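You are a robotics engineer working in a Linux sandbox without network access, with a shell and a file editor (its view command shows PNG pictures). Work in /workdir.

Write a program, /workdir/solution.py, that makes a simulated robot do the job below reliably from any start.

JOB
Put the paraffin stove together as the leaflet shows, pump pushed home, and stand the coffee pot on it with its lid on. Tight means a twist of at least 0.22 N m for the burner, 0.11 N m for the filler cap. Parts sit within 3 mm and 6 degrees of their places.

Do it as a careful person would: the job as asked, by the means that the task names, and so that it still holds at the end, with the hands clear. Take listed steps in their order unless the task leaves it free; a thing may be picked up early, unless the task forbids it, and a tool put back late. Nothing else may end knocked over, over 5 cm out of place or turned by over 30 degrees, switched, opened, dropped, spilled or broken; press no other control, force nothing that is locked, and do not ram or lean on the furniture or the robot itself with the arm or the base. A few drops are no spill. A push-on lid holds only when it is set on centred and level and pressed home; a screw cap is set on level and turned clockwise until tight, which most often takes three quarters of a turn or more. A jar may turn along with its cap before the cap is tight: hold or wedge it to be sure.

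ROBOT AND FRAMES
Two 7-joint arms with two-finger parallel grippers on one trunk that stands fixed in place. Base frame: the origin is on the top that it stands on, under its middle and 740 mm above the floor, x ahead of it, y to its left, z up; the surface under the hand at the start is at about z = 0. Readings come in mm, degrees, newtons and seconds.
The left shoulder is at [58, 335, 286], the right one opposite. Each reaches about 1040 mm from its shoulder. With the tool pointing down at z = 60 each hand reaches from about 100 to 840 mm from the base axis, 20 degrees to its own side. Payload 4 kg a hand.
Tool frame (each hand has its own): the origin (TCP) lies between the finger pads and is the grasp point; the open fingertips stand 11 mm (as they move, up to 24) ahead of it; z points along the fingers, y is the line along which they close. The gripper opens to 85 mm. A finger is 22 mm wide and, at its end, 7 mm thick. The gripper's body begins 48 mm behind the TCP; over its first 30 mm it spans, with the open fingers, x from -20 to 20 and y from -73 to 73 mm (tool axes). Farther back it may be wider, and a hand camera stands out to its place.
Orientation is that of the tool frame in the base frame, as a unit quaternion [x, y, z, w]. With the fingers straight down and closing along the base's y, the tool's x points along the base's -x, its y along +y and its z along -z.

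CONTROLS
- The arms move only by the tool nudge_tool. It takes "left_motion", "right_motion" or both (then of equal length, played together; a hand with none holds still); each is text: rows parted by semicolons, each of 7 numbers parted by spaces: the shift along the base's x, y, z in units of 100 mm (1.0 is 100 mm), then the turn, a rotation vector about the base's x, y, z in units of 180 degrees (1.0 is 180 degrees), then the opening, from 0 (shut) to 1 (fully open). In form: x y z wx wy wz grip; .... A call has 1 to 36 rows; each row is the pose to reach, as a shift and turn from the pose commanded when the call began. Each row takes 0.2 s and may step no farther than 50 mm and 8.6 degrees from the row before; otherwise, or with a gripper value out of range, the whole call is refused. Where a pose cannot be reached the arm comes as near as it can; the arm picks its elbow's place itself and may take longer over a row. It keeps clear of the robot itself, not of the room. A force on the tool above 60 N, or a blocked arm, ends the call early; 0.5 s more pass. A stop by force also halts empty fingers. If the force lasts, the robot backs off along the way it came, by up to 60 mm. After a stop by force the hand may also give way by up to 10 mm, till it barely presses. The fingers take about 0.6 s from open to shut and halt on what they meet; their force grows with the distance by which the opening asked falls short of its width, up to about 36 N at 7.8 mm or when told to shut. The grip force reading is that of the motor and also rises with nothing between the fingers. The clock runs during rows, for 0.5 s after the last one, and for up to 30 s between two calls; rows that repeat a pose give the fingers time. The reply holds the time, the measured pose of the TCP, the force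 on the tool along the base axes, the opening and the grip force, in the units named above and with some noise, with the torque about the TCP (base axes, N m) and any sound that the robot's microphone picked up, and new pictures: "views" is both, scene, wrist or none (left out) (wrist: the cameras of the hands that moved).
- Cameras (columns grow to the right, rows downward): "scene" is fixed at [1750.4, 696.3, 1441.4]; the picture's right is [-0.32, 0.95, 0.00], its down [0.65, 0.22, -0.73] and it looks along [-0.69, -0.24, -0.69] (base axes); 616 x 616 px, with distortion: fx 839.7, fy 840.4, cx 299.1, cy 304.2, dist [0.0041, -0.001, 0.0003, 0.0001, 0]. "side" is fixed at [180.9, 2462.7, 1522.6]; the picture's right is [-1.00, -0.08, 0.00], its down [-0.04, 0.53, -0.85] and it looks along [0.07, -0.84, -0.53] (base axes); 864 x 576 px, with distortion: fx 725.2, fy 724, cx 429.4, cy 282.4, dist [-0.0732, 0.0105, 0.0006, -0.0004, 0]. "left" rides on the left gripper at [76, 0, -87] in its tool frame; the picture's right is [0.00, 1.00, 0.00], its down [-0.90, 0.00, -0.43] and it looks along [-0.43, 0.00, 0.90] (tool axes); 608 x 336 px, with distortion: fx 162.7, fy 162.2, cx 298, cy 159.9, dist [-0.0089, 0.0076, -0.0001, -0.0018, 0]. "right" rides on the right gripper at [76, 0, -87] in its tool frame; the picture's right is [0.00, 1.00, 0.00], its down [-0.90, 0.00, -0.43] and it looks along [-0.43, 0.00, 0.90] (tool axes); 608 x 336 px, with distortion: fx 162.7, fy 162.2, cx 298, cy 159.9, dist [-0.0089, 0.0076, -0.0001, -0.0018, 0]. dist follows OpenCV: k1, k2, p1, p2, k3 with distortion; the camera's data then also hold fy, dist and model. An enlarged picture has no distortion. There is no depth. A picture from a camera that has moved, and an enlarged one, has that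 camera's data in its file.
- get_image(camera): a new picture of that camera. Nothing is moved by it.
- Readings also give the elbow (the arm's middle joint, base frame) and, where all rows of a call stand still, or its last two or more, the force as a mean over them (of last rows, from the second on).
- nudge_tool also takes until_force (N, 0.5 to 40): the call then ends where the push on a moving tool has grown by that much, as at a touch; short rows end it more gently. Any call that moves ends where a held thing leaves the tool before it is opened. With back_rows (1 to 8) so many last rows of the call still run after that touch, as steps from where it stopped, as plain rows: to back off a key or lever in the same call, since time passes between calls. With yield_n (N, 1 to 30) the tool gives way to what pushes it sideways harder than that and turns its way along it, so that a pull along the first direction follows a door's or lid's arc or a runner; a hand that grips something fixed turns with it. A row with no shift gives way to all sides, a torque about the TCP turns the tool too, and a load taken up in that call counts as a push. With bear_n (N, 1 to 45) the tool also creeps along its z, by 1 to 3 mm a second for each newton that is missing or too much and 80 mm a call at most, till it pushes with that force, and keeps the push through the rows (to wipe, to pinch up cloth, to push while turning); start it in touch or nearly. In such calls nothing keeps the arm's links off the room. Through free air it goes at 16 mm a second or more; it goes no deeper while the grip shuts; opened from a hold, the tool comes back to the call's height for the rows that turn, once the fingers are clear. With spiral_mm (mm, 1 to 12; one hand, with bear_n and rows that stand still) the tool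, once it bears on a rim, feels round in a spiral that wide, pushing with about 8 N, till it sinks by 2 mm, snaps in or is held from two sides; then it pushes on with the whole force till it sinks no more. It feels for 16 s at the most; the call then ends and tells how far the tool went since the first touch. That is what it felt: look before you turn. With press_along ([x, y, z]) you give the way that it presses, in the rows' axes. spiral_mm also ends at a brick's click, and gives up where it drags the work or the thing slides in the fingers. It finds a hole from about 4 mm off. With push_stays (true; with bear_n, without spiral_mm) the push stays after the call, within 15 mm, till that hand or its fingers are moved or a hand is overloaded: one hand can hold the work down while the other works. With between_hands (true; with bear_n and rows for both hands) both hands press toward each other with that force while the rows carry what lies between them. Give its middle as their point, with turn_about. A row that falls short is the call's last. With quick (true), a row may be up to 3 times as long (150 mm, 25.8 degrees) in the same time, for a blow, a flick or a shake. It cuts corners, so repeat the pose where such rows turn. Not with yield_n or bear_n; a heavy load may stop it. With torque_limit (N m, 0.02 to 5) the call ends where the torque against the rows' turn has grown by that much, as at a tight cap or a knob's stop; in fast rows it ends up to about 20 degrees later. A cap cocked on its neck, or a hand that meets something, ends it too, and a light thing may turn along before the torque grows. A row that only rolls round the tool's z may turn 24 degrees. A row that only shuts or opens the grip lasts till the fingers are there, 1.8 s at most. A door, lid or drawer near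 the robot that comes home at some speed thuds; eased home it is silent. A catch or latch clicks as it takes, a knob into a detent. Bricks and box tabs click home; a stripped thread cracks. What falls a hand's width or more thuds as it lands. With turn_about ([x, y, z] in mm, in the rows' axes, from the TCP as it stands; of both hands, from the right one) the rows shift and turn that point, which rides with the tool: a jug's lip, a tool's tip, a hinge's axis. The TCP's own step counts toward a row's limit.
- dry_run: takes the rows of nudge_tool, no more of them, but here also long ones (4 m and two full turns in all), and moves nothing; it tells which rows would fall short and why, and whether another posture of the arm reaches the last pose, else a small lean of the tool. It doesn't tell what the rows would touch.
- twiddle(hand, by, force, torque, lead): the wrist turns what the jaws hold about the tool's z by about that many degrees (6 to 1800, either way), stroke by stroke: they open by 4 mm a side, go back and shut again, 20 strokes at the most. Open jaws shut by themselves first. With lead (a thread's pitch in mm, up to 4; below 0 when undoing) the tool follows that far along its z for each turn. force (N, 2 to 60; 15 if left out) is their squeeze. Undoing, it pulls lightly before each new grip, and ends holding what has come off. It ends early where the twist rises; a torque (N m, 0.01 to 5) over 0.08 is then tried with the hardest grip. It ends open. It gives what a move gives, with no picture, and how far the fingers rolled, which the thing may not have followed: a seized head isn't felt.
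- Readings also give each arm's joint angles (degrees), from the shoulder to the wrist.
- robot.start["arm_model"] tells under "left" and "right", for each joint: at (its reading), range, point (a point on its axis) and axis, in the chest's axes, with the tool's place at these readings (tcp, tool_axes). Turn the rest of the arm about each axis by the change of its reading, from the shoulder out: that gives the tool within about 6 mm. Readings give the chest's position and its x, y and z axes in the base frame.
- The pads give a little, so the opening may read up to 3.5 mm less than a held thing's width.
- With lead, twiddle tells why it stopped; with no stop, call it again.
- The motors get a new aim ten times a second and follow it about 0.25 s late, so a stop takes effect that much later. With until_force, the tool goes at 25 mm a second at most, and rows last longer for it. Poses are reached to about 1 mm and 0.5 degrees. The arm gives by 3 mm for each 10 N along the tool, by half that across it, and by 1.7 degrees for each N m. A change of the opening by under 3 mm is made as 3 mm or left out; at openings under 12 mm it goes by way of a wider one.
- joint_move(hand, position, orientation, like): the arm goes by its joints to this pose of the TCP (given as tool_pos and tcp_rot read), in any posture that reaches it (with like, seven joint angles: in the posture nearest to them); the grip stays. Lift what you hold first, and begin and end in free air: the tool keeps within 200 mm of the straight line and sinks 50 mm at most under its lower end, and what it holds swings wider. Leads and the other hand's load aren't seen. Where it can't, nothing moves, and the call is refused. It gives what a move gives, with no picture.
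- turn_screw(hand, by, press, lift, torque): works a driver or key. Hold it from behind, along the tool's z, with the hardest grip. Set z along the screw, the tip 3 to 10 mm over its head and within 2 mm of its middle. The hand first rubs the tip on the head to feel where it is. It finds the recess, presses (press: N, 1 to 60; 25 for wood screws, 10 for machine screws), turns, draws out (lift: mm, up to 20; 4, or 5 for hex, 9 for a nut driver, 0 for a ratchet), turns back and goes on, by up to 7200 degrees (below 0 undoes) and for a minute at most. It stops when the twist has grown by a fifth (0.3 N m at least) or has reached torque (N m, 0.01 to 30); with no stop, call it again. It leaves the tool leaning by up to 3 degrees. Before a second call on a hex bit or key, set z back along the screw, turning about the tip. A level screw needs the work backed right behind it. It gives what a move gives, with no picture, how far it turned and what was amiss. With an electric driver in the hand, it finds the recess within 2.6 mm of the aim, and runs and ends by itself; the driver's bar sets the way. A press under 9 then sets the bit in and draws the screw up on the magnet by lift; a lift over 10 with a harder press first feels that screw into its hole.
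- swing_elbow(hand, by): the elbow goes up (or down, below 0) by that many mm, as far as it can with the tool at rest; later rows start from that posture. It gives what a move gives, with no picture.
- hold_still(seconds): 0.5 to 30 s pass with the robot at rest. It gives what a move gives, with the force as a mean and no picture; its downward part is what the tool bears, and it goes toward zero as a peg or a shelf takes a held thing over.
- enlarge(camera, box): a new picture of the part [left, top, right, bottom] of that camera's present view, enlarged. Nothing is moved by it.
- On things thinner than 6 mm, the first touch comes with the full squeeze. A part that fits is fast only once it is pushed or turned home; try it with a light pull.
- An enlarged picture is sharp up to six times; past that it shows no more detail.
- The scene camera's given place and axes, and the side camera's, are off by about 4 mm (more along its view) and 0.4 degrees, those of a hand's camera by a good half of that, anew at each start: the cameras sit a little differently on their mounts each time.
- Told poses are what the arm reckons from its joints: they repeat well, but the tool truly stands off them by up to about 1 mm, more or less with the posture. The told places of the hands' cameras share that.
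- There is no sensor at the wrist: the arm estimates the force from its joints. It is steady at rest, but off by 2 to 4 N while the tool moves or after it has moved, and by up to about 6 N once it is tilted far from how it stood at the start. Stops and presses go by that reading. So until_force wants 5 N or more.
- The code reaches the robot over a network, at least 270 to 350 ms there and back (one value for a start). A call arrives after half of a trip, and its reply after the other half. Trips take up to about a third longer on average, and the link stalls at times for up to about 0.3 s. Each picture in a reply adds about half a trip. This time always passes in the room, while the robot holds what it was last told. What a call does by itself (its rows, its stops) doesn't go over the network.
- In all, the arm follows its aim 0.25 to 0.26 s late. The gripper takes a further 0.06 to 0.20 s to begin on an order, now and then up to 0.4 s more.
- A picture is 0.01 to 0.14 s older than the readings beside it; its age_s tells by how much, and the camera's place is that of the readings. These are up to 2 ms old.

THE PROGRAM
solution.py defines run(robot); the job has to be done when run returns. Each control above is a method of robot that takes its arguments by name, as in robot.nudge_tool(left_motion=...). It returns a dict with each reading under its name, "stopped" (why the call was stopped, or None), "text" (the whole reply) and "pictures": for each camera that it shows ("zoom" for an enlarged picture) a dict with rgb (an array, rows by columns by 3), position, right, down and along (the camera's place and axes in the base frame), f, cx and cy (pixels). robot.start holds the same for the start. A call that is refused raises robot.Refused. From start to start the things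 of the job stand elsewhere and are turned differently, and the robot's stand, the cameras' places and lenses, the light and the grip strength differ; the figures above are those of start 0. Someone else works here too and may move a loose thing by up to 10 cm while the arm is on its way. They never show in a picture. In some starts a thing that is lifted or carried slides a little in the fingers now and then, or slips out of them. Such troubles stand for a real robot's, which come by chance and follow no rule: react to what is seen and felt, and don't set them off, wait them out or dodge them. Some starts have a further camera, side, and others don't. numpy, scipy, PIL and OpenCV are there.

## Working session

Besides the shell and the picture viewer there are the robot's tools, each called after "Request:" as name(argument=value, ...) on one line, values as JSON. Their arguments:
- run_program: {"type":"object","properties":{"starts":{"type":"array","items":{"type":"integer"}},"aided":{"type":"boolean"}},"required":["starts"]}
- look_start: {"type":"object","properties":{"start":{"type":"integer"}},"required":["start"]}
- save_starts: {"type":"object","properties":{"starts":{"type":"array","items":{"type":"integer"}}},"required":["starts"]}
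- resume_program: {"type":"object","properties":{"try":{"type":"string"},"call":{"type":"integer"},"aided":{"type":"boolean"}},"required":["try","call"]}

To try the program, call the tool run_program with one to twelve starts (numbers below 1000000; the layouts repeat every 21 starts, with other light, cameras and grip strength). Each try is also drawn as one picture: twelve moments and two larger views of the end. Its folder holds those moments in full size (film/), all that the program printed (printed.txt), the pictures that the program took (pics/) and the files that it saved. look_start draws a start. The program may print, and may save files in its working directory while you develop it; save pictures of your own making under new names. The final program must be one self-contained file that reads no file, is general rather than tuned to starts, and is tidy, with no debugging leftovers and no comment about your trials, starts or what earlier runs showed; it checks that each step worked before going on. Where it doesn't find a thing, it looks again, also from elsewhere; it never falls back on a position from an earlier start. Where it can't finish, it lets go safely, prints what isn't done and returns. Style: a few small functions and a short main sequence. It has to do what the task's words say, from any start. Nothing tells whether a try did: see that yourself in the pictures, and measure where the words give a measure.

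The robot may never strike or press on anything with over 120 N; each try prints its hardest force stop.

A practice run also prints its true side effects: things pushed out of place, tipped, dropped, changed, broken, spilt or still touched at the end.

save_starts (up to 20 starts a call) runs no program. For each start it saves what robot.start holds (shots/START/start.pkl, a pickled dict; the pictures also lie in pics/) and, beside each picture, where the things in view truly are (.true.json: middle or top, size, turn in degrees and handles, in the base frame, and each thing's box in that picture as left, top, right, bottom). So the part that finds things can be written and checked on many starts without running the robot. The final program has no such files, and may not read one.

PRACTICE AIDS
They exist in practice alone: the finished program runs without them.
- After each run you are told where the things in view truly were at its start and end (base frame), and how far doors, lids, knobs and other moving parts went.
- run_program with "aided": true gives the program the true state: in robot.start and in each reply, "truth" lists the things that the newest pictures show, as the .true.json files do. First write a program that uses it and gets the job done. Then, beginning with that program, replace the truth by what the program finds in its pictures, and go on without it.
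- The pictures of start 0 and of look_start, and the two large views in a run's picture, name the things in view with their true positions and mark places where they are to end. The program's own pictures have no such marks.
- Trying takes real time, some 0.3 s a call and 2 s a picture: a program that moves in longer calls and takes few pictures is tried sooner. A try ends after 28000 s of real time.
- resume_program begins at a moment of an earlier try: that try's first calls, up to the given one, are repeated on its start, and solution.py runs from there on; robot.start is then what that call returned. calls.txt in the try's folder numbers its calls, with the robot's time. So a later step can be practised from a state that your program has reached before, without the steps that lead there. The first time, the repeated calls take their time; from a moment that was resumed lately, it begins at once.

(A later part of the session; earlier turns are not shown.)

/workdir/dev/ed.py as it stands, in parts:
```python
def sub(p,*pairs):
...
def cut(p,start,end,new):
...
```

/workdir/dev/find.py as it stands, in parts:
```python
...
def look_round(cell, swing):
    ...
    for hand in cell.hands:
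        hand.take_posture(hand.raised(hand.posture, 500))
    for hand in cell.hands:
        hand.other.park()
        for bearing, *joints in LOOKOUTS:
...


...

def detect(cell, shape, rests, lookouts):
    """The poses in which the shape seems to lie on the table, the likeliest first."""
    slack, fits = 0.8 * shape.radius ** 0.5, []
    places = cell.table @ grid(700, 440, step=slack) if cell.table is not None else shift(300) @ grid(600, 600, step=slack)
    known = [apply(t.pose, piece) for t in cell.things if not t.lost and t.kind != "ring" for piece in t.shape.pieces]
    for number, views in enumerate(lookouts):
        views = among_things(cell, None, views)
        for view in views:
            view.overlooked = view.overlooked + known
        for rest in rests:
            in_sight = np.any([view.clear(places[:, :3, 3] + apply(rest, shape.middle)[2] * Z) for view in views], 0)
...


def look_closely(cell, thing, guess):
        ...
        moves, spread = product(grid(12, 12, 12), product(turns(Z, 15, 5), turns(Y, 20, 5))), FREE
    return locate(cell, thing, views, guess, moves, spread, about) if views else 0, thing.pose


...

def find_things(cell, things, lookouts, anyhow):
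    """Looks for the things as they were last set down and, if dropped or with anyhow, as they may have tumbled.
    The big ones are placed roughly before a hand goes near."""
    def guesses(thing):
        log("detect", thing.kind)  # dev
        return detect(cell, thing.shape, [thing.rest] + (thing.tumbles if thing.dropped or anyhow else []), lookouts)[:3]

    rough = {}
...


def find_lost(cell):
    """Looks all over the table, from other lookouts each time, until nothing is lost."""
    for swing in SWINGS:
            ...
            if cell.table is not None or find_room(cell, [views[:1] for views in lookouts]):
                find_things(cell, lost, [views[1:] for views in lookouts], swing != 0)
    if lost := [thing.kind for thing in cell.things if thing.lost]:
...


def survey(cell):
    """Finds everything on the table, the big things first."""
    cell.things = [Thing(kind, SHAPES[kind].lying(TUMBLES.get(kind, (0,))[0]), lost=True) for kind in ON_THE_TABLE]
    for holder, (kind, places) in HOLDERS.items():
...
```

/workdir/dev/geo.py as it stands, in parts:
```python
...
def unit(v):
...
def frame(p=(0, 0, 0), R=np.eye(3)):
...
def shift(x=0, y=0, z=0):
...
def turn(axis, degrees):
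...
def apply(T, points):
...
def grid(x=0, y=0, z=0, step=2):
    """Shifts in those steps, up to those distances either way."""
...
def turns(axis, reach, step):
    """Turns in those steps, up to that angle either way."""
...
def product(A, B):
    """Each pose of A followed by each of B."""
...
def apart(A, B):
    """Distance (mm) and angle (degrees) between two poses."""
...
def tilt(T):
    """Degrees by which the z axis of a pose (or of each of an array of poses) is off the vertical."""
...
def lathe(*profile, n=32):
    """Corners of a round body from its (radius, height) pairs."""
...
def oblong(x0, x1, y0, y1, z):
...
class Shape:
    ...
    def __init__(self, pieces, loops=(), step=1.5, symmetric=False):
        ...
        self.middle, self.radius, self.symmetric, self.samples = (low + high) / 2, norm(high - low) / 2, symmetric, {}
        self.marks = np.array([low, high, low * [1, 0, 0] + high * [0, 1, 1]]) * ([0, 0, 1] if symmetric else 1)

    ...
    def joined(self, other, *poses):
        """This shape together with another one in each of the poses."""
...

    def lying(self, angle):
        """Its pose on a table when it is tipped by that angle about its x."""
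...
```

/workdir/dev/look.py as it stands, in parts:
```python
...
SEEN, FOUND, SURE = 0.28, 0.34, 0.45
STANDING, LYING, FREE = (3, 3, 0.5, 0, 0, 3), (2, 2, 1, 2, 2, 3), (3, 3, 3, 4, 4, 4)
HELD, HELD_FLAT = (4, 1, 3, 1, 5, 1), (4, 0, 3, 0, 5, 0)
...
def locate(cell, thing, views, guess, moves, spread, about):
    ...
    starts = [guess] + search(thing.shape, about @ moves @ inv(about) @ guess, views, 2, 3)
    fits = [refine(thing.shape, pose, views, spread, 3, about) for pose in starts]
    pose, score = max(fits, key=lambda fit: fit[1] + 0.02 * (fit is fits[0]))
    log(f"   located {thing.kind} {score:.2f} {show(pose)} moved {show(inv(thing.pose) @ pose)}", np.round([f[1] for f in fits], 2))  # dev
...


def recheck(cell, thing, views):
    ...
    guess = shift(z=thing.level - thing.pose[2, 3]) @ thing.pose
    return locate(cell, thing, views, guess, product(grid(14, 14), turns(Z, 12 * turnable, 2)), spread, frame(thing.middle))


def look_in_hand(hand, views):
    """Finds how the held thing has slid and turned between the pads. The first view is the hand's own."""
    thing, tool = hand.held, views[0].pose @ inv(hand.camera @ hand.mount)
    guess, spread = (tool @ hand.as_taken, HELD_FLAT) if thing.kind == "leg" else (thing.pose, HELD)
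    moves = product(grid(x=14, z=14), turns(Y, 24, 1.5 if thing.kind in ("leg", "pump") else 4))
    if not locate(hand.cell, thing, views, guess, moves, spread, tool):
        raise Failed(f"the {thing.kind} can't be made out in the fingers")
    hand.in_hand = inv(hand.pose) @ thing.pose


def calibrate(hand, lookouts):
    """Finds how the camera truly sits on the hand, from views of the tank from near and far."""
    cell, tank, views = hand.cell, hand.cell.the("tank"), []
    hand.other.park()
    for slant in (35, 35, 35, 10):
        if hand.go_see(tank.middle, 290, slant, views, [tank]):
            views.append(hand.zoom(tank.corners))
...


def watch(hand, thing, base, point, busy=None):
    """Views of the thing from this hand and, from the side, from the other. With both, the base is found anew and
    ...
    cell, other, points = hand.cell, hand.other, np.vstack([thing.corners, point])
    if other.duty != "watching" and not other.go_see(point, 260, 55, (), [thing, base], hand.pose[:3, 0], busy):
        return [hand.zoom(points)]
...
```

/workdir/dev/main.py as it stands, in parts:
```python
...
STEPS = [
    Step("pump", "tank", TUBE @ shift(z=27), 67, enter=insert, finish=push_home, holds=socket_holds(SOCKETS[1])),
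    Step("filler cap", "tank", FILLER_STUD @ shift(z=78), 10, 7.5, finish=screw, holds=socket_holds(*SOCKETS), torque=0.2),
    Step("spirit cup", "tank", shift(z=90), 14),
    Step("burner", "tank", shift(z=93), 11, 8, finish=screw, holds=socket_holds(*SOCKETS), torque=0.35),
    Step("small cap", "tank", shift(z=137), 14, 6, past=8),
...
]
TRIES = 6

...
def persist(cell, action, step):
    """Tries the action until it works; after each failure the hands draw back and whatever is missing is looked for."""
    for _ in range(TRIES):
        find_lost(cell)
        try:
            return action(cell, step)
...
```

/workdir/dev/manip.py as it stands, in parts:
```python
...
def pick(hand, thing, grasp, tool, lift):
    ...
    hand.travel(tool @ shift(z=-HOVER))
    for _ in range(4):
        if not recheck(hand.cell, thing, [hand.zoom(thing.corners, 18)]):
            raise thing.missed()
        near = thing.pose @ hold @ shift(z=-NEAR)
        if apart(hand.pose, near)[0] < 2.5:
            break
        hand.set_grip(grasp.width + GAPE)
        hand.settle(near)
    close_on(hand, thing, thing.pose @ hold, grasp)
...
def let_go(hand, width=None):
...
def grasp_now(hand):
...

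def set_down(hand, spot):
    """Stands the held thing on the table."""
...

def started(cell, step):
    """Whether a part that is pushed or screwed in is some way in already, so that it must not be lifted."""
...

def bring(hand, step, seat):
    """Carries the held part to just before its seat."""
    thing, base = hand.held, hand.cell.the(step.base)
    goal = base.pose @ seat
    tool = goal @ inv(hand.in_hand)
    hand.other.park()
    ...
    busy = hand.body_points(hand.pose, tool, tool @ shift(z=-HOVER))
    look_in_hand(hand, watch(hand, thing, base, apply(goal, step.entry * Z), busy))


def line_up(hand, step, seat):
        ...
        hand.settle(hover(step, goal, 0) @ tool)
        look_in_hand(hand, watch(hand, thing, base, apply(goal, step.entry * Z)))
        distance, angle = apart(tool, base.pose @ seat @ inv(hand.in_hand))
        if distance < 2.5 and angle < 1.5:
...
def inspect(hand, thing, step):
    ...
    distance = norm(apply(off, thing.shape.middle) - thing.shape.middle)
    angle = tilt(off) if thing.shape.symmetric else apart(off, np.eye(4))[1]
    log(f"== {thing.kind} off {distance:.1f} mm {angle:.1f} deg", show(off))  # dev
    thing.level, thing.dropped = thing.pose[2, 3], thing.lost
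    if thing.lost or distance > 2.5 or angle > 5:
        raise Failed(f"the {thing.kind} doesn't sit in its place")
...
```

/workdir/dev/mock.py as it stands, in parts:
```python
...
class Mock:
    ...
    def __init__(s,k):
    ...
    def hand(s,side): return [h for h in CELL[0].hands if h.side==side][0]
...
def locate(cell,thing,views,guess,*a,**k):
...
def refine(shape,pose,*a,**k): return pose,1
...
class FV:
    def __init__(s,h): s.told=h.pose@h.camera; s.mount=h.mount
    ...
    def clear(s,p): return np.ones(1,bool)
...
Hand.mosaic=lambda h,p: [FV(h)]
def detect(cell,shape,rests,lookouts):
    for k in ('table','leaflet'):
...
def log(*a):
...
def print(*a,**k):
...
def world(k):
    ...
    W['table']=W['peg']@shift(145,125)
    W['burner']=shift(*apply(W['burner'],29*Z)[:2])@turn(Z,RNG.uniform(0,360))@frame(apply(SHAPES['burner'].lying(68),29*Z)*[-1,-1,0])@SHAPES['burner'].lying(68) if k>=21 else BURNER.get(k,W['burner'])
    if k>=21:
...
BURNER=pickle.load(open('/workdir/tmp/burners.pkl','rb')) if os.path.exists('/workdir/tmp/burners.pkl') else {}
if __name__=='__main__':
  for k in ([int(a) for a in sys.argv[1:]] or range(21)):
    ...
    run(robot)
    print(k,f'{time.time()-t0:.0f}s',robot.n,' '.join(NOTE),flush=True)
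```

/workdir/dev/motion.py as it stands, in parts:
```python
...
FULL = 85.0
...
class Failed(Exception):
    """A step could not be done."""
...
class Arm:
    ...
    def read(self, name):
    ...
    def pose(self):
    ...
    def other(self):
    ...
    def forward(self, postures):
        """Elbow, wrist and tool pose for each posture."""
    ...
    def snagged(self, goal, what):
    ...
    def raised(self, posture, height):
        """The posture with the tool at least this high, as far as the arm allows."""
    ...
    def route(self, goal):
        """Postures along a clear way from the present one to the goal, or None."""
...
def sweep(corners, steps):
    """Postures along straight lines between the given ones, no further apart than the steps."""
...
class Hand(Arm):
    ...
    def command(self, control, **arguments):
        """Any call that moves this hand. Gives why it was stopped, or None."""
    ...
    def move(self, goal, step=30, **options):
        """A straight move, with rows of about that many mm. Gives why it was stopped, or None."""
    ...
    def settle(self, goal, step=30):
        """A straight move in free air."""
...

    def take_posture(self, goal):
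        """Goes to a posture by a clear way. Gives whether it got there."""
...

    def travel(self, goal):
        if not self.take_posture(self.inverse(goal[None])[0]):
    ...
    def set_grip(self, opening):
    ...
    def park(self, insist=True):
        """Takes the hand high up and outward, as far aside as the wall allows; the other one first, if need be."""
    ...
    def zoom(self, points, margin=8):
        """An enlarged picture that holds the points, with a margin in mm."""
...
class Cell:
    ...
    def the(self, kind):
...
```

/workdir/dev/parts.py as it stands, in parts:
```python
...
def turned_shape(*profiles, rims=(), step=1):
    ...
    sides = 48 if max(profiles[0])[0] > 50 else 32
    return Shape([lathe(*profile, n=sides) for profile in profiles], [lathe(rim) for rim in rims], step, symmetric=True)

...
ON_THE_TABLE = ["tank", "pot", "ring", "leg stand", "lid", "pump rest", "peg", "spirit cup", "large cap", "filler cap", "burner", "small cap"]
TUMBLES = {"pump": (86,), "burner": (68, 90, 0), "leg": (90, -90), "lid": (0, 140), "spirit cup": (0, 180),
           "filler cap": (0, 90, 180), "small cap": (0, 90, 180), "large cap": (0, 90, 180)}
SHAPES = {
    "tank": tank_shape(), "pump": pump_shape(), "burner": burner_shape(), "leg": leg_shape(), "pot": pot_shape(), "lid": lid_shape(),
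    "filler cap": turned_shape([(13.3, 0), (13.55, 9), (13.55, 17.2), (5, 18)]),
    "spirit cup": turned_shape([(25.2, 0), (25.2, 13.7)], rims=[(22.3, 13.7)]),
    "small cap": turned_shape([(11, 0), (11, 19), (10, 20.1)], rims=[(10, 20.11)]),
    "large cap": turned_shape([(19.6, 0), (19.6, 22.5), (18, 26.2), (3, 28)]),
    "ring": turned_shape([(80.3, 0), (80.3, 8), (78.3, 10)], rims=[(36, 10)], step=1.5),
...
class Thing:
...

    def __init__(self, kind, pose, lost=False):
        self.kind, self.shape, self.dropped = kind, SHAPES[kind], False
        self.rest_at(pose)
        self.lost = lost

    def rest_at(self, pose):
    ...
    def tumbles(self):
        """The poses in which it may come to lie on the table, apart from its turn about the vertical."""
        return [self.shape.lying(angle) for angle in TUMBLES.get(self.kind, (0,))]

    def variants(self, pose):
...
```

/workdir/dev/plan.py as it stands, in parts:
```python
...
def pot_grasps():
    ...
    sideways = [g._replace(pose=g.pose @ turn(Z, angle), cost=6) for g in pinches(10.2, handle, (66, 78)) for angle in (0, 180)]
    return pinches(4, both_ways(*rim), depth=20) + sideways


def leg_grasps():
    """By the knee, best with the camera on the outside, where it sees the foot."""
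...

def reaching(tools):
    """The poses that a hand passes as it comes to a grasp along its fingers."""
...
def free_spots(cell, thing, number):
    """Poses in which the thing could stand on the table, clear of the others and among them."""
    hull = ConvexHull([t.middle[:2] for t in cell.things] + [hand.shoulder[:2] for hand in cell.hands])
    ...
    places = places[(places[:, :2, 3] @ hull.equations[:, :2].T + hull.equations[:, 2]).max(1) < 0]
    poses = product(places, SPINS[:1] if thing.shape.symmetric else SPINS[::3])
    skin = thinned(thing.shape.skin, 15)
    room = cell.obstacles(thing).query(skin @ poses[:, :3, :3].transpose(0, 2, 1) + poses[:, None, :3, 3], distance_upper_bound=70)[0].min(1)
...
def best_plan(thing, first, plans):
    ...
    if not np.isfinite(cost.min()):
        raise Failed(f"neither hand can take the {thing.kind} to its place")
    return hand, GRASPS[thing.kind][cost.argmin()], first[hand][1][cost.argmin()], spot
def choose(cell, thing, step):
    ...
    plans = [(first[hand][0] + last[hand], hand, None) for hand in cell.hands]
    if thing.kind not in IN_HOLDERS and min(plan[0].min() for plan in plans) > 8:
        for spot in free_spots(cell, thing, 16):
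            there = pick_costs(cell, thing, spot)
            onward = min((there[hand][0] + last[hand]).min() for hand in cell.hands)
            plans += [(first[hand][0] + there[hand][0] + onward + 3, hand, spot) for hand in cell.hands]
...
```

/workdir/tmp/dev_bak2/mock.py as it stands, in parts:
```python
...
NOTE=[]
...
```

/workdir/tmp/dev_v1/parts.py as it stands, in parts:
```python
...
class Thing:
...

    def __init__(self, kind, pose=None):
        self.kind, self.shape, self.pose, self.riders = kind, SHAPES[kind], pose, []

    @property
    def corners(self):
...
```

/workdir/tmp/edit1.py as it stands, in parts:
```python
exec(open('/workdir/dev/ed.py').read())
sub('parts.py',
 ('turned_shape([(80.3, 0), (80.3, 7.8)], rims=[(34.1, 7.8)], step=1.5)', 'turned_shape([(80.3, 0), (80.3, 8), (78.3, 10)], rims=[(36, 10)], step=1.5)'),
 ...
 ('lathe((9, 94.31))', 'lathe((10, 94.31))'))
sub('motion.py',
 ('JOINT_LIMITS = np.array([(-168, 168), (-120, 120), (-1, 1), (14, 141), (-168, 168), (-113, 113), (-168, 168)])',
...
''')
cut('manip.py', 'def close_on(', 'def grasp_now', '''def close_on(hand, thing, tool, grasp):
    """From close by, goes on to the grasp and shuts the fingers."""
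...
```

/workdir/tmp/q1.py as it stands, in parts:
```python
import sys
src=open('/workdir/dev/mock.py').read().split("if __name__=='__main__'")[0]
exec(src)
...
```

```bash
cd /workdir && cat > tmp/edit2.py <<'EOF'
exec(open('/workdir/dev/ed.py').read())
sub('geo.py',
 ('''        self.marks = np.array([low, high,''', '''        self.flip = frame(self.middle) @ turn(X, 180) @ frame(-self.middle)
        self.marks = np.array([low, high,'''))
cut('geo.py', '    def lying(self, angle):', None, '''    def lying(self, tip):
        """Its pose on a table when it is tipped by that rotation vector (degrees)."""
        return shift(z=max(0, -apply(turn(tip, norm(tip)), self.corners)[:, 2].min())) @ turn(tip, norm(tip))

    def grounded(self, pose):
        """The pose laid exactly on the table, where one side of the tipped shape very nearly lies on it."""
        sides = ConvexHull(apply(pose, self.corners)).equations[:, :3]
        lowest, middle = sides[sides[:, 2].argmin()], frame(apply(pose, self.middle))
        level = middle @ frame(R=Rot.align_vectors([-Z], [lowest])[0].as_matrix()) @ inv(middle) @ pose
        level = shift(z=-apply(level, self.corners)[:, 2].min()) @ level
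        return level if tilt(pose) > 20 and lowest[2] < -0.99 and abs((level - pose)[2] @ [*self.middle, 1]) < 2.5 else pose
''')
sub('parts.py',
 ('[lathe(rim) for rim in rims]', '[lathe(rim)[::1 if rim[1] else -1] for rim in rims]'),
 ('''TUMBLES = {"pump": (86,), "burner": (68, 90, 0), "leg": (90, -90), "lid": (0, 140), "spirit cup": (0, 180),
           "filler cap": (0, 90, 180), "small cap": (0, 90, 180), "large cap": (0, 90, 180)}
''', '''CAPS = {"filler cap": 27, "spirit cup": 50.5, "small cap": 22, "large cap": 39.3}
TUMBLES = {"pump": [86 * X], "burner": [68 * X, 90 * X, 0 * X], "leg": [-71 * Y, 90 * Y, 90 * X, -90 * X],
           **{kind: [0 * X, 90 * X, 180 * X] for kind in CAPS}}
'''),
 ('(13.55, 17.2), (5, 18)]),', '(13.55, 17.2), (5, 18)], rims=[(5.5, 0)]),'),
 ('rims=[(22.3, 13.7)]', 'rims=[(22.3, 13.7), (5.4, 0)]'),
 ('rims=[(10, 20.11)]', 'rims=[(10, 20.11), (8, 0)]'),
 ('(18, 26.2), (3, 28)]),', '(18, 26.2), (3, 28)], rims=[(16.5, 0)]),'),
 ('''    def __init__(self, kind, pose, lost=False):
        self.kind, self.shape, self.dropped = kind, SHAPES[kind], False
        self.rest_at(pose)
        self.lost = lost
''', '''    def __init__(self, kind, pose=None):
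        self.kind, self.shape, self.lost, self.dropped = kind, SHAPES[kind], pose is None, False
        self.rest_at(self.tumbles[0] if self.lost else pose)
'''),
 ('''        return [self.shape.lying(angle) for angle in TUMBLES.get(self.kind, (0,))]
''', '''        return [self.shape.lying(tip) for tip in TUMBLES.get(self.kind, [0 * X])]

    @property
    def next_rest(self):
        """How it is to be put down next: upright if it can stand, but on its side first if it lay upside down."""
        if self.kind in IN_HOLDERS:
            return max(self.tumbles, key=lambda rest: rest[2, :3] @ self.rest[2, :3])
        return self.shape.lying(90 * X * (self.rest[2, 2] < -0.5))
'''))
cut('motion.py', '    def take_posture(self, goal):', '    def travel(', '''    def swing(self, start, goal, splits=3):
        """A move by the joints; where the robot refuses it, two shorter ones. Gives whether it got there."""
        (pose,), middle = self.forward(goal[None])[2], (start + goal) / 2
        try:
            stopped = self.command("joint_move", hand=self.side, position=pose[:3, 3].tolist(), like=(goal * self.signs).tolist(),
                                   orientation=Rot.from_matrix(pose[:3, :3]).as_quat().tolist())
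        except self.cell.robot.Refused:
            log("   refused", start.round(), goal.round())  # dev
            return splits > 0 and self.swing(start, middle, splits - 1) and self.swing(middle, goal, splits - 1)
        if stopped:
            raise self.snagged(pose, "was stopped on its way")
        self.aim = pose
        return True

    def take_posture(self, goal):
        """Goes to a posture by a clear way. Gives whether it got there."""
        way = self.route(goal)
        if way is None:
            return False
        corners = way[:1] + [after for before, after in zip(way, way[1:]) if np.abs(after - before).max() > 0.3]
        postures = sweep(corners, [50, 40, 60, 50, 70, 60, 170])
        self.trail += corners
        return all(self.swing(*pair) for pair in zip(postures, postures[1:]))

''')
sub('look.py',
 ('''    fits = [refine(thing.shape, pose, views, spread, 3, about) for pose in starts]
''', '''    if thing.dropped and thing.kind in CAPS and all(hand.held is not thing for hand in cell.hands):
        starts += [pose @ thing.shape.flip for pose in starts]
    fits = [refine(thing.shape, pose, views, spread, 3, about) for pose in starts]
'''),
 ('''    return locate(cell, thing, views, guess, product(grid(14, 14), turns(Z, 12 * turnable, 2)), spread, frame(thing.middle))
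''', '''    score = locate(cell, thing, views, guess, product(grid(14, 14), turns(Z, 12 * turnable, 2)), spread, frame(thing.middle))
    thing.pose = thing.shape.grounded(thing.pose)
    return score > 0
'''),
 ('(), [thing, base], hand.pose[:3, 0], busy)', '(), [thing, base], unit(np.cross(Z, hand.pose[:3, 1])), busy)'))
cut('look.py', 'def look_in_hand', 'def calibrate', '''def look_in_hand(hand, views):
    """Finds how the held thing has slid and turned between the pads; the first view is the hand's own. Gives whether it is seen."""
    thing, tool, before = hand.held, views[0].pose @ inv(hand.camera @ hand.mount), hand.held.pose
    guess, spread = (tool @ hand.as_taken, HELD_FLAT) if thing.kind == "leg" and hand.width < 6 else (before, HELD)
    moves = product(grid(x=14, z=14), turns(Y, 24, 1.5 if thing.kind in IN_HOLDERS else 4))
    score = locate(hand.cell, thing, views, guess, moves, spread, tool)
    if score < FOUND:
        moves = product(grid(18, 4, 30), product(turns(X, 12, 4), turns(Y, 32, 4)))
        score = locate(hand.cell, thing, views, thing.pose, moves, FREE, tool)
    hand.in_hand = inv(hand.pose) @ thing.pose
    if max(apart(inv(hand.pose) @ before @ inv(hand.in_hand), np.eye(4))) > 10:
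        raise Failed(f"the {thing.kind} has slid in the fingers")
    return score > 0


''')
sub('find.py',
 ('''        hand.take_posture(hand.raised(hand.posture, 500))
''', '''        hand.take_posture(hand.raised(hand.posture, 500))
        hand.set_grip(0 if hand.held else FULL)
'''),
 ('''def detect(cell, shape, rests, lookouts):
    """The poses in which the shape seems to lie on the table, the likeliest first."""
''', '''def detect(cell, shape, rests, lookouts, near=0 * X, within=np.inf):
    """The poses in which the shape seems to lie on the table within that distance of a point, the likeliest first."""
'''),
 ('''    places = cell.table @ grid(700, 440, step=slack) if cell.table is not None else shift(300) @ grid(600, 600, step=slack)
    known = [apply(t.pose, piece) for t in cell.things if not t.lost and t.kind != "ring" for piece in t.shape.pieces]
''', '''    places = cell.table @ grid(700, 440, step=slack) if cell.table is not None else shift(300) @ grid(600, 600, step=slack)
    places = places[norm(places[:, :2, 3] - near[:2], axis=1) < within]
    known = [apply(t.pose, piece) for t in cell.things if not t.lost and t.kind != "ring" for piece in t.shape.pieces]
    if cell.table is not None and shape.radius < 200:
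        rim = apply(cell.table, oblong(-700, 700, -440, 440, 0))
        known += [piece for a, b in zip(rim, np.roll(rim, 1, 0)) for piece in np.linspace([a, (29 * a + b) / 30], [(a + 29 * b) / 30, b], 30)]
'''),
 ('''    return locate(cell, thing, views, guess, moves, spread, about) if views else 0, thing.pose
''', '''    return locate(cell, thing, views, guess, moves, spread, about) if views else 0, thing.shape.grounded(thing.pose)
'''),
 ('''def find_things(cell, things, lookouts, anyhow):
    """Looks for the things as they were last set down and, if dropped or with anyhow, as they may have tumbled.
    The big ones are placed roughly before a hand goes near."""''', '''def find_things(cell, things, lookouts, anyhow, within):
    """Looks for the things within that distance of where they last were: as they were set down and, if dropped or
    with anyhow, as they may have tumbled. The big ones are placed roughly before a hand goes near."""'''),
 ('''        return detect(cell, thing.shape, [thing.rest] + (thing.tumbles if thing.dropped or anyhow else []), lookouts)[:3]
''', '''        rests = [thing.rest] + (thing.tumbles if thing.dropped or anyhow else [])
        return detect(cell, thing.shape, rests, lookouts, thing.middle, within)[:3]
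'''),
 ('''def find_lost(cell):
    """Looks all over the table, from other lookouts each time, until nothing is lost."""''', '''def find_lost(cell, within=280):
    """Looks nearby and then all over the table, from other lookouts each time, until nothing is lost."""'''),
 ('for views in lookouts], swing != 0)', 'for views in lookouts], swing != 0, np.inf if swing else within)'),
 ('Thing(kind, SHAPES[kind].lying(TUMBLES.get(kind, (0,))[0]), lost=True) for kind', 'Thing(kind) for kind'),
 ('''    find_lost(cell)
    for holder''', '''    find_lost(cell, np.inf)
    for holder'''))
cut('plan.py', 'def leg_grasps', 'def reaching', '''def dearer(grasps, extra, pose=np.eye(4)):
    """The grasps as a second choice, moved by that pose."""
    return [Grasp(pose @ g.pose, g.width, g.cost + extra) for g in grasps]


def leg_grasps():
    """By the knee, best with the camera on the outside, where it sees the foot; a fallen one by its arm or across its post."""
    knee, across = shift(-3, 0, 150), pinches(9.6, both_ways(turn(Z, 90)), (-36, -24, -12, 12, 24, 36), floor=-1)
    return (dearer(pinches(4, [knee]), 3) + pinches(4, [knee @ turn(Z, 180)])
            + dearer(pinches(4, both_ways(shift(-17, 0, 151)), (-60, -48, 48, 60)), 8)
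            + dearer(across, 12, shift(z=105) @ turn(X, 90)) + dearer(across, 12, shift(z=105) @ turn(X, -90)))


def cap_grasps(kind, height, floor):
    """From above; and slanting ones, each of which suits the cap both on its side and on one of its ends."""
    shape, width = SHAPES[kind], CAPS[kind]
    slanting = pinches(width, [frame(shape.middle)], (-60, -48, -36, 36, 48, 60), min(9, 0.6 * width - 11), 1.5)
    return pinches(width, [shift(z=height)], floor=floor) + dearer(slanting, 3) + dearer(slanting, 3, shape.flip)


GRASPS = {
    "tank": pinches(17.8, shift(z=88) @ SPINS, LEANS[:5], floor=79),
    "pump": pinches(19.6, both_ways(shift(z=87) @ turn(Y, -90)), depth=7),
    "filler cap": cap_grasps("filler cap", 12, 3),
    "spirit cup": cap_grasps("spirit cup", 10, 2),
    "burner": pinches(47, [shift(z=43)], LEANS + (-60, 60, -72, 72)),
    "small cap": cap_grasps("small cap", 20, 9),
    "large cap": cap_grasps("large cap", 21, 10),
    "leg": leg_grasps(),
    "ring": pinches(46, both_ways(shift(57) @ turn(Z, 90) @ shift(z=10)), floor=1.5),
    "pot": pot_grasps(),
    "lid": pinches(22, [shift(z=35)], floor=25),
}


''')
sub('plan.py',
 ('both_ways(*rim), depth=20)', 'both_ways(*rim), depth=25)'),
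 ('''    poses = product(places, SPINS[:1] if thing.shape.symmetric else SPINS[::3])
''', '''    rest = frame(apply(thing.next_rest, thing.shape.middle) * [-1, -1, 0] * (tilt(thing.next_rest) > 5)) @ thing.next_rest
    poses = product(places, (SPINS[:1] if thing.shape.symmetric and tilt(rest) < 5 else SPINS[::3]) @ rest)
'''),
 ('"""Poses in which the thing could stand on the table, clear', '"""Poses in which the thing could be put on the table, clear'),
 ('''    if thing.kind not in IN_HOLDERS and min(plan[0].min() for plan in plans) > 8:
        for spot in free_spots(cell, thing, 16):
            there = pick_costs(cell, thing, spot)
''', '''    if min(plan[0].min() for plan in plans) > (40 if thing.kind in IN_HOLDERS else 8):
        for spot in free_spots(cell, thing, 16 if tilt(thing.next_rest) < 5 else 32):
            there = pick_costs(cell, thing, spot)
            if thing.pose[2, 2] < -0.5:
                last = {hand: cost for hand, (cost, _) in pick_costs(cell, thing, shift(*spot[:2, 3])).items()}
'''))
sub('manip.py',
 ('''        near = thing.pose @ hold @ shift(z=-NEAR)
''', '''        near = thing.pose @ hold @ shift(z=-NEAR)
        if apart(tool, near)[1] > 30:
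            thing.rest_at(thing.pose)
            raise Failed(f"the {thing.kind} lies the other way round")
'''),
 ('''    look_in_hand(hand, watch(hand, thing, base, apply(goal, step.entry * Z), busy))
''', '''    look_in_hand(hand, watch(hand, thing, base, apply(goal, step.entry * Z), busy))
'''),
 ('''        look_in_hand(hand, watch(hand, thing, base, apply(goal, step.entry * Z)))
''', '''        if not look_in_hand(hand, watch(hand, thing, base, apply(goal, step.entry * Z))):
            put_aside(hand)
            raise Failed(f"the {thing.kind} could not be made out in the fingers")
'''),
 ('''    look_in_hand(hand, watch(hand, thing, base, apply(goal, step.entry * Z), busy))
''', '''    look_before_seat(hand, step, goal, busy)
'''),
 ('''        if not look_in_hand(hand, watch(hand, thing, base, apply(goal, step.entry * Z))):
            put_aside(hand)
            raise Failed(f"the {thing.kind} could not be made out in the fingers")
''', '''        look_before_seat(hand, step, goal)
'''),
 ('''def bring(hand, step, seat):
    """Carries the held part to just before its seat."""
    thing, base = hand.held, hand.cell.the(step.base)
    goal = base.pose @ seat
''', '''def look_before_seat(hand, step, goal, busy=None):
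    """Finds the held part and its base anew; a part that can't be made out is put down, to be taken afresh."""
    if not look_in_hand(hand, watch(hand, hand.held, hand.cell.the(step.base), apply(goal, step.entry * Z), busy)):
        put_aside(hand)
        raise Failed(f"the {step.kind} could not be made out in the fingers")


def bring(hand, step, seat):
    """Carries the held part to just before its seat."""
    goal = hand.cell.the(step.base).pose @ seat
'''),
 ('''    thing, base = hand.held, hand.cell.the(step.base)
    for _ in range(4):
        goal''', '''    base = hand.cell.the(step.base)
    for _ in range(4):
        goal'''),
 ('angle = tilt(off) if thing.shape.symmetric else', 'angle = np.degrees(np.arccos(min(1, off[2, 2]))) if thing.shape.symmetric else'),
 ('''    thing.level, thing.dropped = thing.pose[2, 3], thing.lost
''', '''    thing.level, thing.dropped = thing.pose[2, 3], thing.dropped or thing.lost
'''))
cut('manip.py', 'def set_down(', 'def started(', '''def tool_for(hand, spot):
    """The tool's pose with the held thing on that spot, or None where the hand can't put it there."""
    (cost,), (tool,) = grasp_costs(hand, hand.held, shift(z=3) @ spot, grasp_now(hand), lifting, hand.cell.obstacles())
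    return shift(z=-3) @ tool if np.isfinite(cost) else None


def set_down(hand, spot):
    """Puts the held thing on the table."""
    thing, tool = hand.held, tool_for(hand, spot)
    if tool is None:
        raise Failed(f"the {thing.kind} can't be put down as planned")
    spot = tool @ hand.in_hand
    hand.travel(shift(z=60) @ tool)
    hand.settle(shift(z=35) @ tool)
    look_in_hand(hand, [hand.zoom(thing.corners, 15)])
    hand.settle(shift(z=30) @ spot @ inv(hand.in_hand))
    hand.move(shift(z=-3) @ spot @ inv(hand.in_hand), 2, until_force=6)
    let_go(hand)
    thing.rest_at(spot)


def put_aside(hand):
    """Sets the held thing back, or down wherever there is room for it."""
    hand.other.park()
    for spot in (hand.held.rest, *free_spots(hand.cell, hand.held, 40)):
        if tool_for(hand, spot) is not None:
            return set_down(hand, spot)
    raise Failed(f"there is no room to put the {hand.held.kind} down")


''')
sub('main.py', ('TRIES = 6', 'TRIES = 8'), ('    for _ in range(4):\n        for hand in cell.hands:', '    for _ in range(6):\n        for hand in cell.hands:'))
sub('mock.py', ("SHAPES['burner'].lying(68),29*Z)*[-1,-1,0])@SHAPES['burner'].lying(68)", "SHAPES['burner'].lying(68*X),29*Z)*[-1,-1,0])@SHAPES['burner'].lying(68*X)"),
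  ('def detect(cell,shape,rests,lookouts):','def detect(cell,shape,rests,lookouts,*a):'))
EOF
python3 tmp/edit2.py
cat > tmp/mockdrop.py <<'EOF'
# planning check for fallen parts: python3 tmp/mockdrop.py layouts
import sys
exec(open('/workdir/dev/mock.py').read().split("if __name__=='__main__'")[0])
for k in map(int,sys.argv[1:]):
    t0=time.time(); RNG=np.random.default_rng(k); world(k); cell=Cell(Mock(k)); survey(cell); persist(cell,make_room,STEPS[0]); NOTE.clear()
    legs=0
    for step in STEPS[:9]:
        t=cell.the(step.kind); tum=t.tumbles; i=(k+legs)%4 if t.kind=='leg' else RNG.integers(t.kind in CAPS,len(tum)); legs+=t.kind=='leg'
        while True:
            c=t.middle[:2]+RNG.uniform(0,1)*(cell.the('tank').middle[:2]-t.middle[:2])+RNG.normal(0,50,2)
            P=shift(*c)@turn(Z,RNG.uniform(0,360))@frame(apply(tum[i],t.shape.middle)*[-1,-1,0])@tum[i]
            if cell.obstacles(t).query(apply(P,t.shape.skin))[0].min()>3 and norm(c-cell.the('tank').middle[:2])>100: break
        t.rest_at(P); t.dropped=True; NOTE.append(f'\n   <{t.kind} {i} room {cell.obstacles(t).query(apply(P,t.shape.skin))[0].min():.0f}>')
        try:
            TRIES=2; persist(cell,assemble,step)
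        except Failed as e:
            NOTE.append('GIVE UP'); 
            for h in cell.hands: h.held=None
            cell.things.remove(t); cell.the('tank').shape=cell.the('tank').shape.joined(t.shape,step.seat)
    print(k,f'{time.time()-t0:.0f}s',' '.join(NOTE).replace('neither hand can take the','no hand').replace('\n   ',''),flush=True)
EOF
(OMP_NUM_THREADS=1 timeout 560 python3 tmp/mockdrop.py 0 7 5 > tmp/mockA.txt 2>&1 &  OMP_NUM_THREADS=1 timeout 560 python3 tmp/mockdrop.py 11 6 9 > tmp/mockB.txt 2>&1; wait); cat tmp/mockA.txt tmp/mockB.txt
```

```text
0 156s <pump 0 room 25> |pum R1.7 <filler cap 2 room 17> |fil L28.9> L13.2> L2.0 <spirit cup 1 room 7> |spi L22.2 <burner 0 room 12> |bur Linf FAILED(no hand burner to its place) |bur Linf FAILED(no hand burner to its place) ROW-OUT(left,[-69, 61, 0, 51, 34, 118, -144]) GIVE UP <small cap 1 room 55> |sma L20.8> L1.0 <large cap 2 room 94> |lar L27.0> L10.5 <leg 0 room 10> |leg R3.2 <leg 1 room 8> |leg Linfi FAILED(no hand leg to its place) |leg Linfi FAILED(no hand leg to its place) GIVE UP <leg 2 room 18> |leg Linfi FAILED(no hand leg to its place) |leg Linfi FAILED(no hand leg to its place) GIVE UP
7 150s <pump 0 room 16> |pum L3.0 <filler cap 2 room 55> |fil R30.9> L16.2> L3.1 <spirit cup 2 room 64> |spi R22.9> R6.0 <burner 0 room 10> |bur Linf FAILED(no hand burner to its place) |bur Linf FAILED(no hand burner to its place) ROW-OUT(right,[61, 60, 0, 14, -14, 127, -34]) GIVE UP <small cap 2 room 66> |sma R35.5> R18.8> R1.0 <large cap 2 room 38> |lar R27.4> R8.4 <leg 3 room 8> |leg Linfi FAILED(no hand leg to its place) |leg Linfi FAILED(no hand leg to its place) GIVE UP <leg 0 room 19> |leg R5.7 <leg 1 room 7> |leg L60.3> R26.4
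5 187s <pump 0 room 4> |pum R3.1 [25,0.3] <filler cap 2 room 58> |fil L31.1> L16.0> L2.0 <spirit cup 1 room 25> |spi L8.0 <burner 1 room 3> |bur L16.2> L2.3 <small cap 1 room 28> |sma Linf FAILED(no hand small cap to its place) |sma Linf FAILED(no hand small cap to its place) GIVE UP <large cap 2 room 15> |lar L30.9> L10.3 [65,0.7] <leg 1 room 12> |leg Linfi FAILED(no hand leg to its place) |leg Linfi FAILED(no hand leg to its place) ROW-OUT(left,[-65, 46, 0, 56, 27, 118, 36]) GIVE UP <leg 2 room 25> |leg Linfi FAILED(no hand leg to its place) ROW-OUT(left,[-67, 55, 0, 30, 31, 134, 44]) |leg Linfi FAILED(no hand leg to its place) ROW-OUT(left,[-69, 66, 0, 0, 46, 151, 61]) GIVE UP <leg 3 room 14> |leg L29.1
11 163s <pump 0 room 11> |pum L3.0 <filler cap 2 room 44> |fil L26.6> L12.3> L2.0 <spirit cup 1 room 53> |spi R5.8 <burner 2 room 14> |bur R2.5 [55,0.6] <small cap 1 room 82> |sma Linf FAILED(no hand small cap to its place) |sma Linf FAILED(no hand small cap to its place) GIVE UP <large cap 2 room 33> |lar L21.7> L5.7 <leg 3 room 21> |leg Linfi FAILED(no hand leg to its place) |leg Linfi FAILED(no hand leg to its place) ROW-OUT(left,[-47, 51, 0, 23, -6, 129, -14]) GIVE UP <leg 0 room 40> |leg R10.9 <leg 1 room 4> |leg R58.0> L26.0
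6 243s <pump 0 room 31> |pum R2.8 <filler cap 2 room 9> |fil Linf FAILED(no hand filler cap to its place) |fil Linf FAILED(no hand filler cap to its place) GIVE UP <spirit cup 2 room 12> |spi L26.2> L7.7 <burner 1 room 9> |bur Linf FAILED(no hand burner to its place) |bur Linf FAILED(no hand burner to its place) GIVE UP <small cap 2 room 37> |sma L38.0> R21.6> L1.0 <large cap 1 room 37> |lar L8.4 <leg 2 room 19> |leg L59.5> R31.1 <leg 3 room 14> |leg L28.8 <leg 0 room 7> |leg L2.8
```

```bash
cd /workdir && wc dev/*.py
```

```text
    21    102    917 dev/a1.py
    44    120   2282 dev/base0.py
    59    267   4595 dev/bundle.py
    57    190   3052 dev/dbg.py
    68    549   4275 dev/devrun.py
    44    146   2520 dev/e1.py
    24    155   1197 dev/e2.py
    26    143   1348 dev/e3.py
    44    334   2632 dev/e4.py
    28    213   1820 dev/e5.py
    22    141   1126 dev/e6.py
    36    198   1875 dev/e7.py
    27    214   1766 dev/e8.py
    15     99    873 dev/e9.py
     8     23    334 dev/ed.py
   145   1001   7950 dev/find.py
   181   1024   7882 dev/geo.py
    12     43    330 dev/head.py
     1      5    171 dev/lib.py
    93    702   5173 dev/look.py
    86    399   3441 dev/main.py
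   247   1276  10509 dev/manip.py
    93    357   5305 dev/mock.py
    12     42    616 dev/mont.py
   389   2724  21198 dev/motion.py
     1      0      1 dev/none.py
    25     84   2679 dev/par.py
   121    840   6196 dev/parts.py
   204   1472  11071 dev/plan.py
    18     69   1043 dev/rv.py
    18     79    854 dev/stack.py
     8     21    391 dev/sv.py
    25     98   1497 dev/truth.py
   171   1267   9538 dev/vision.py
    30    204   1822 dev/x.py
  2403  14601 128279 total
```

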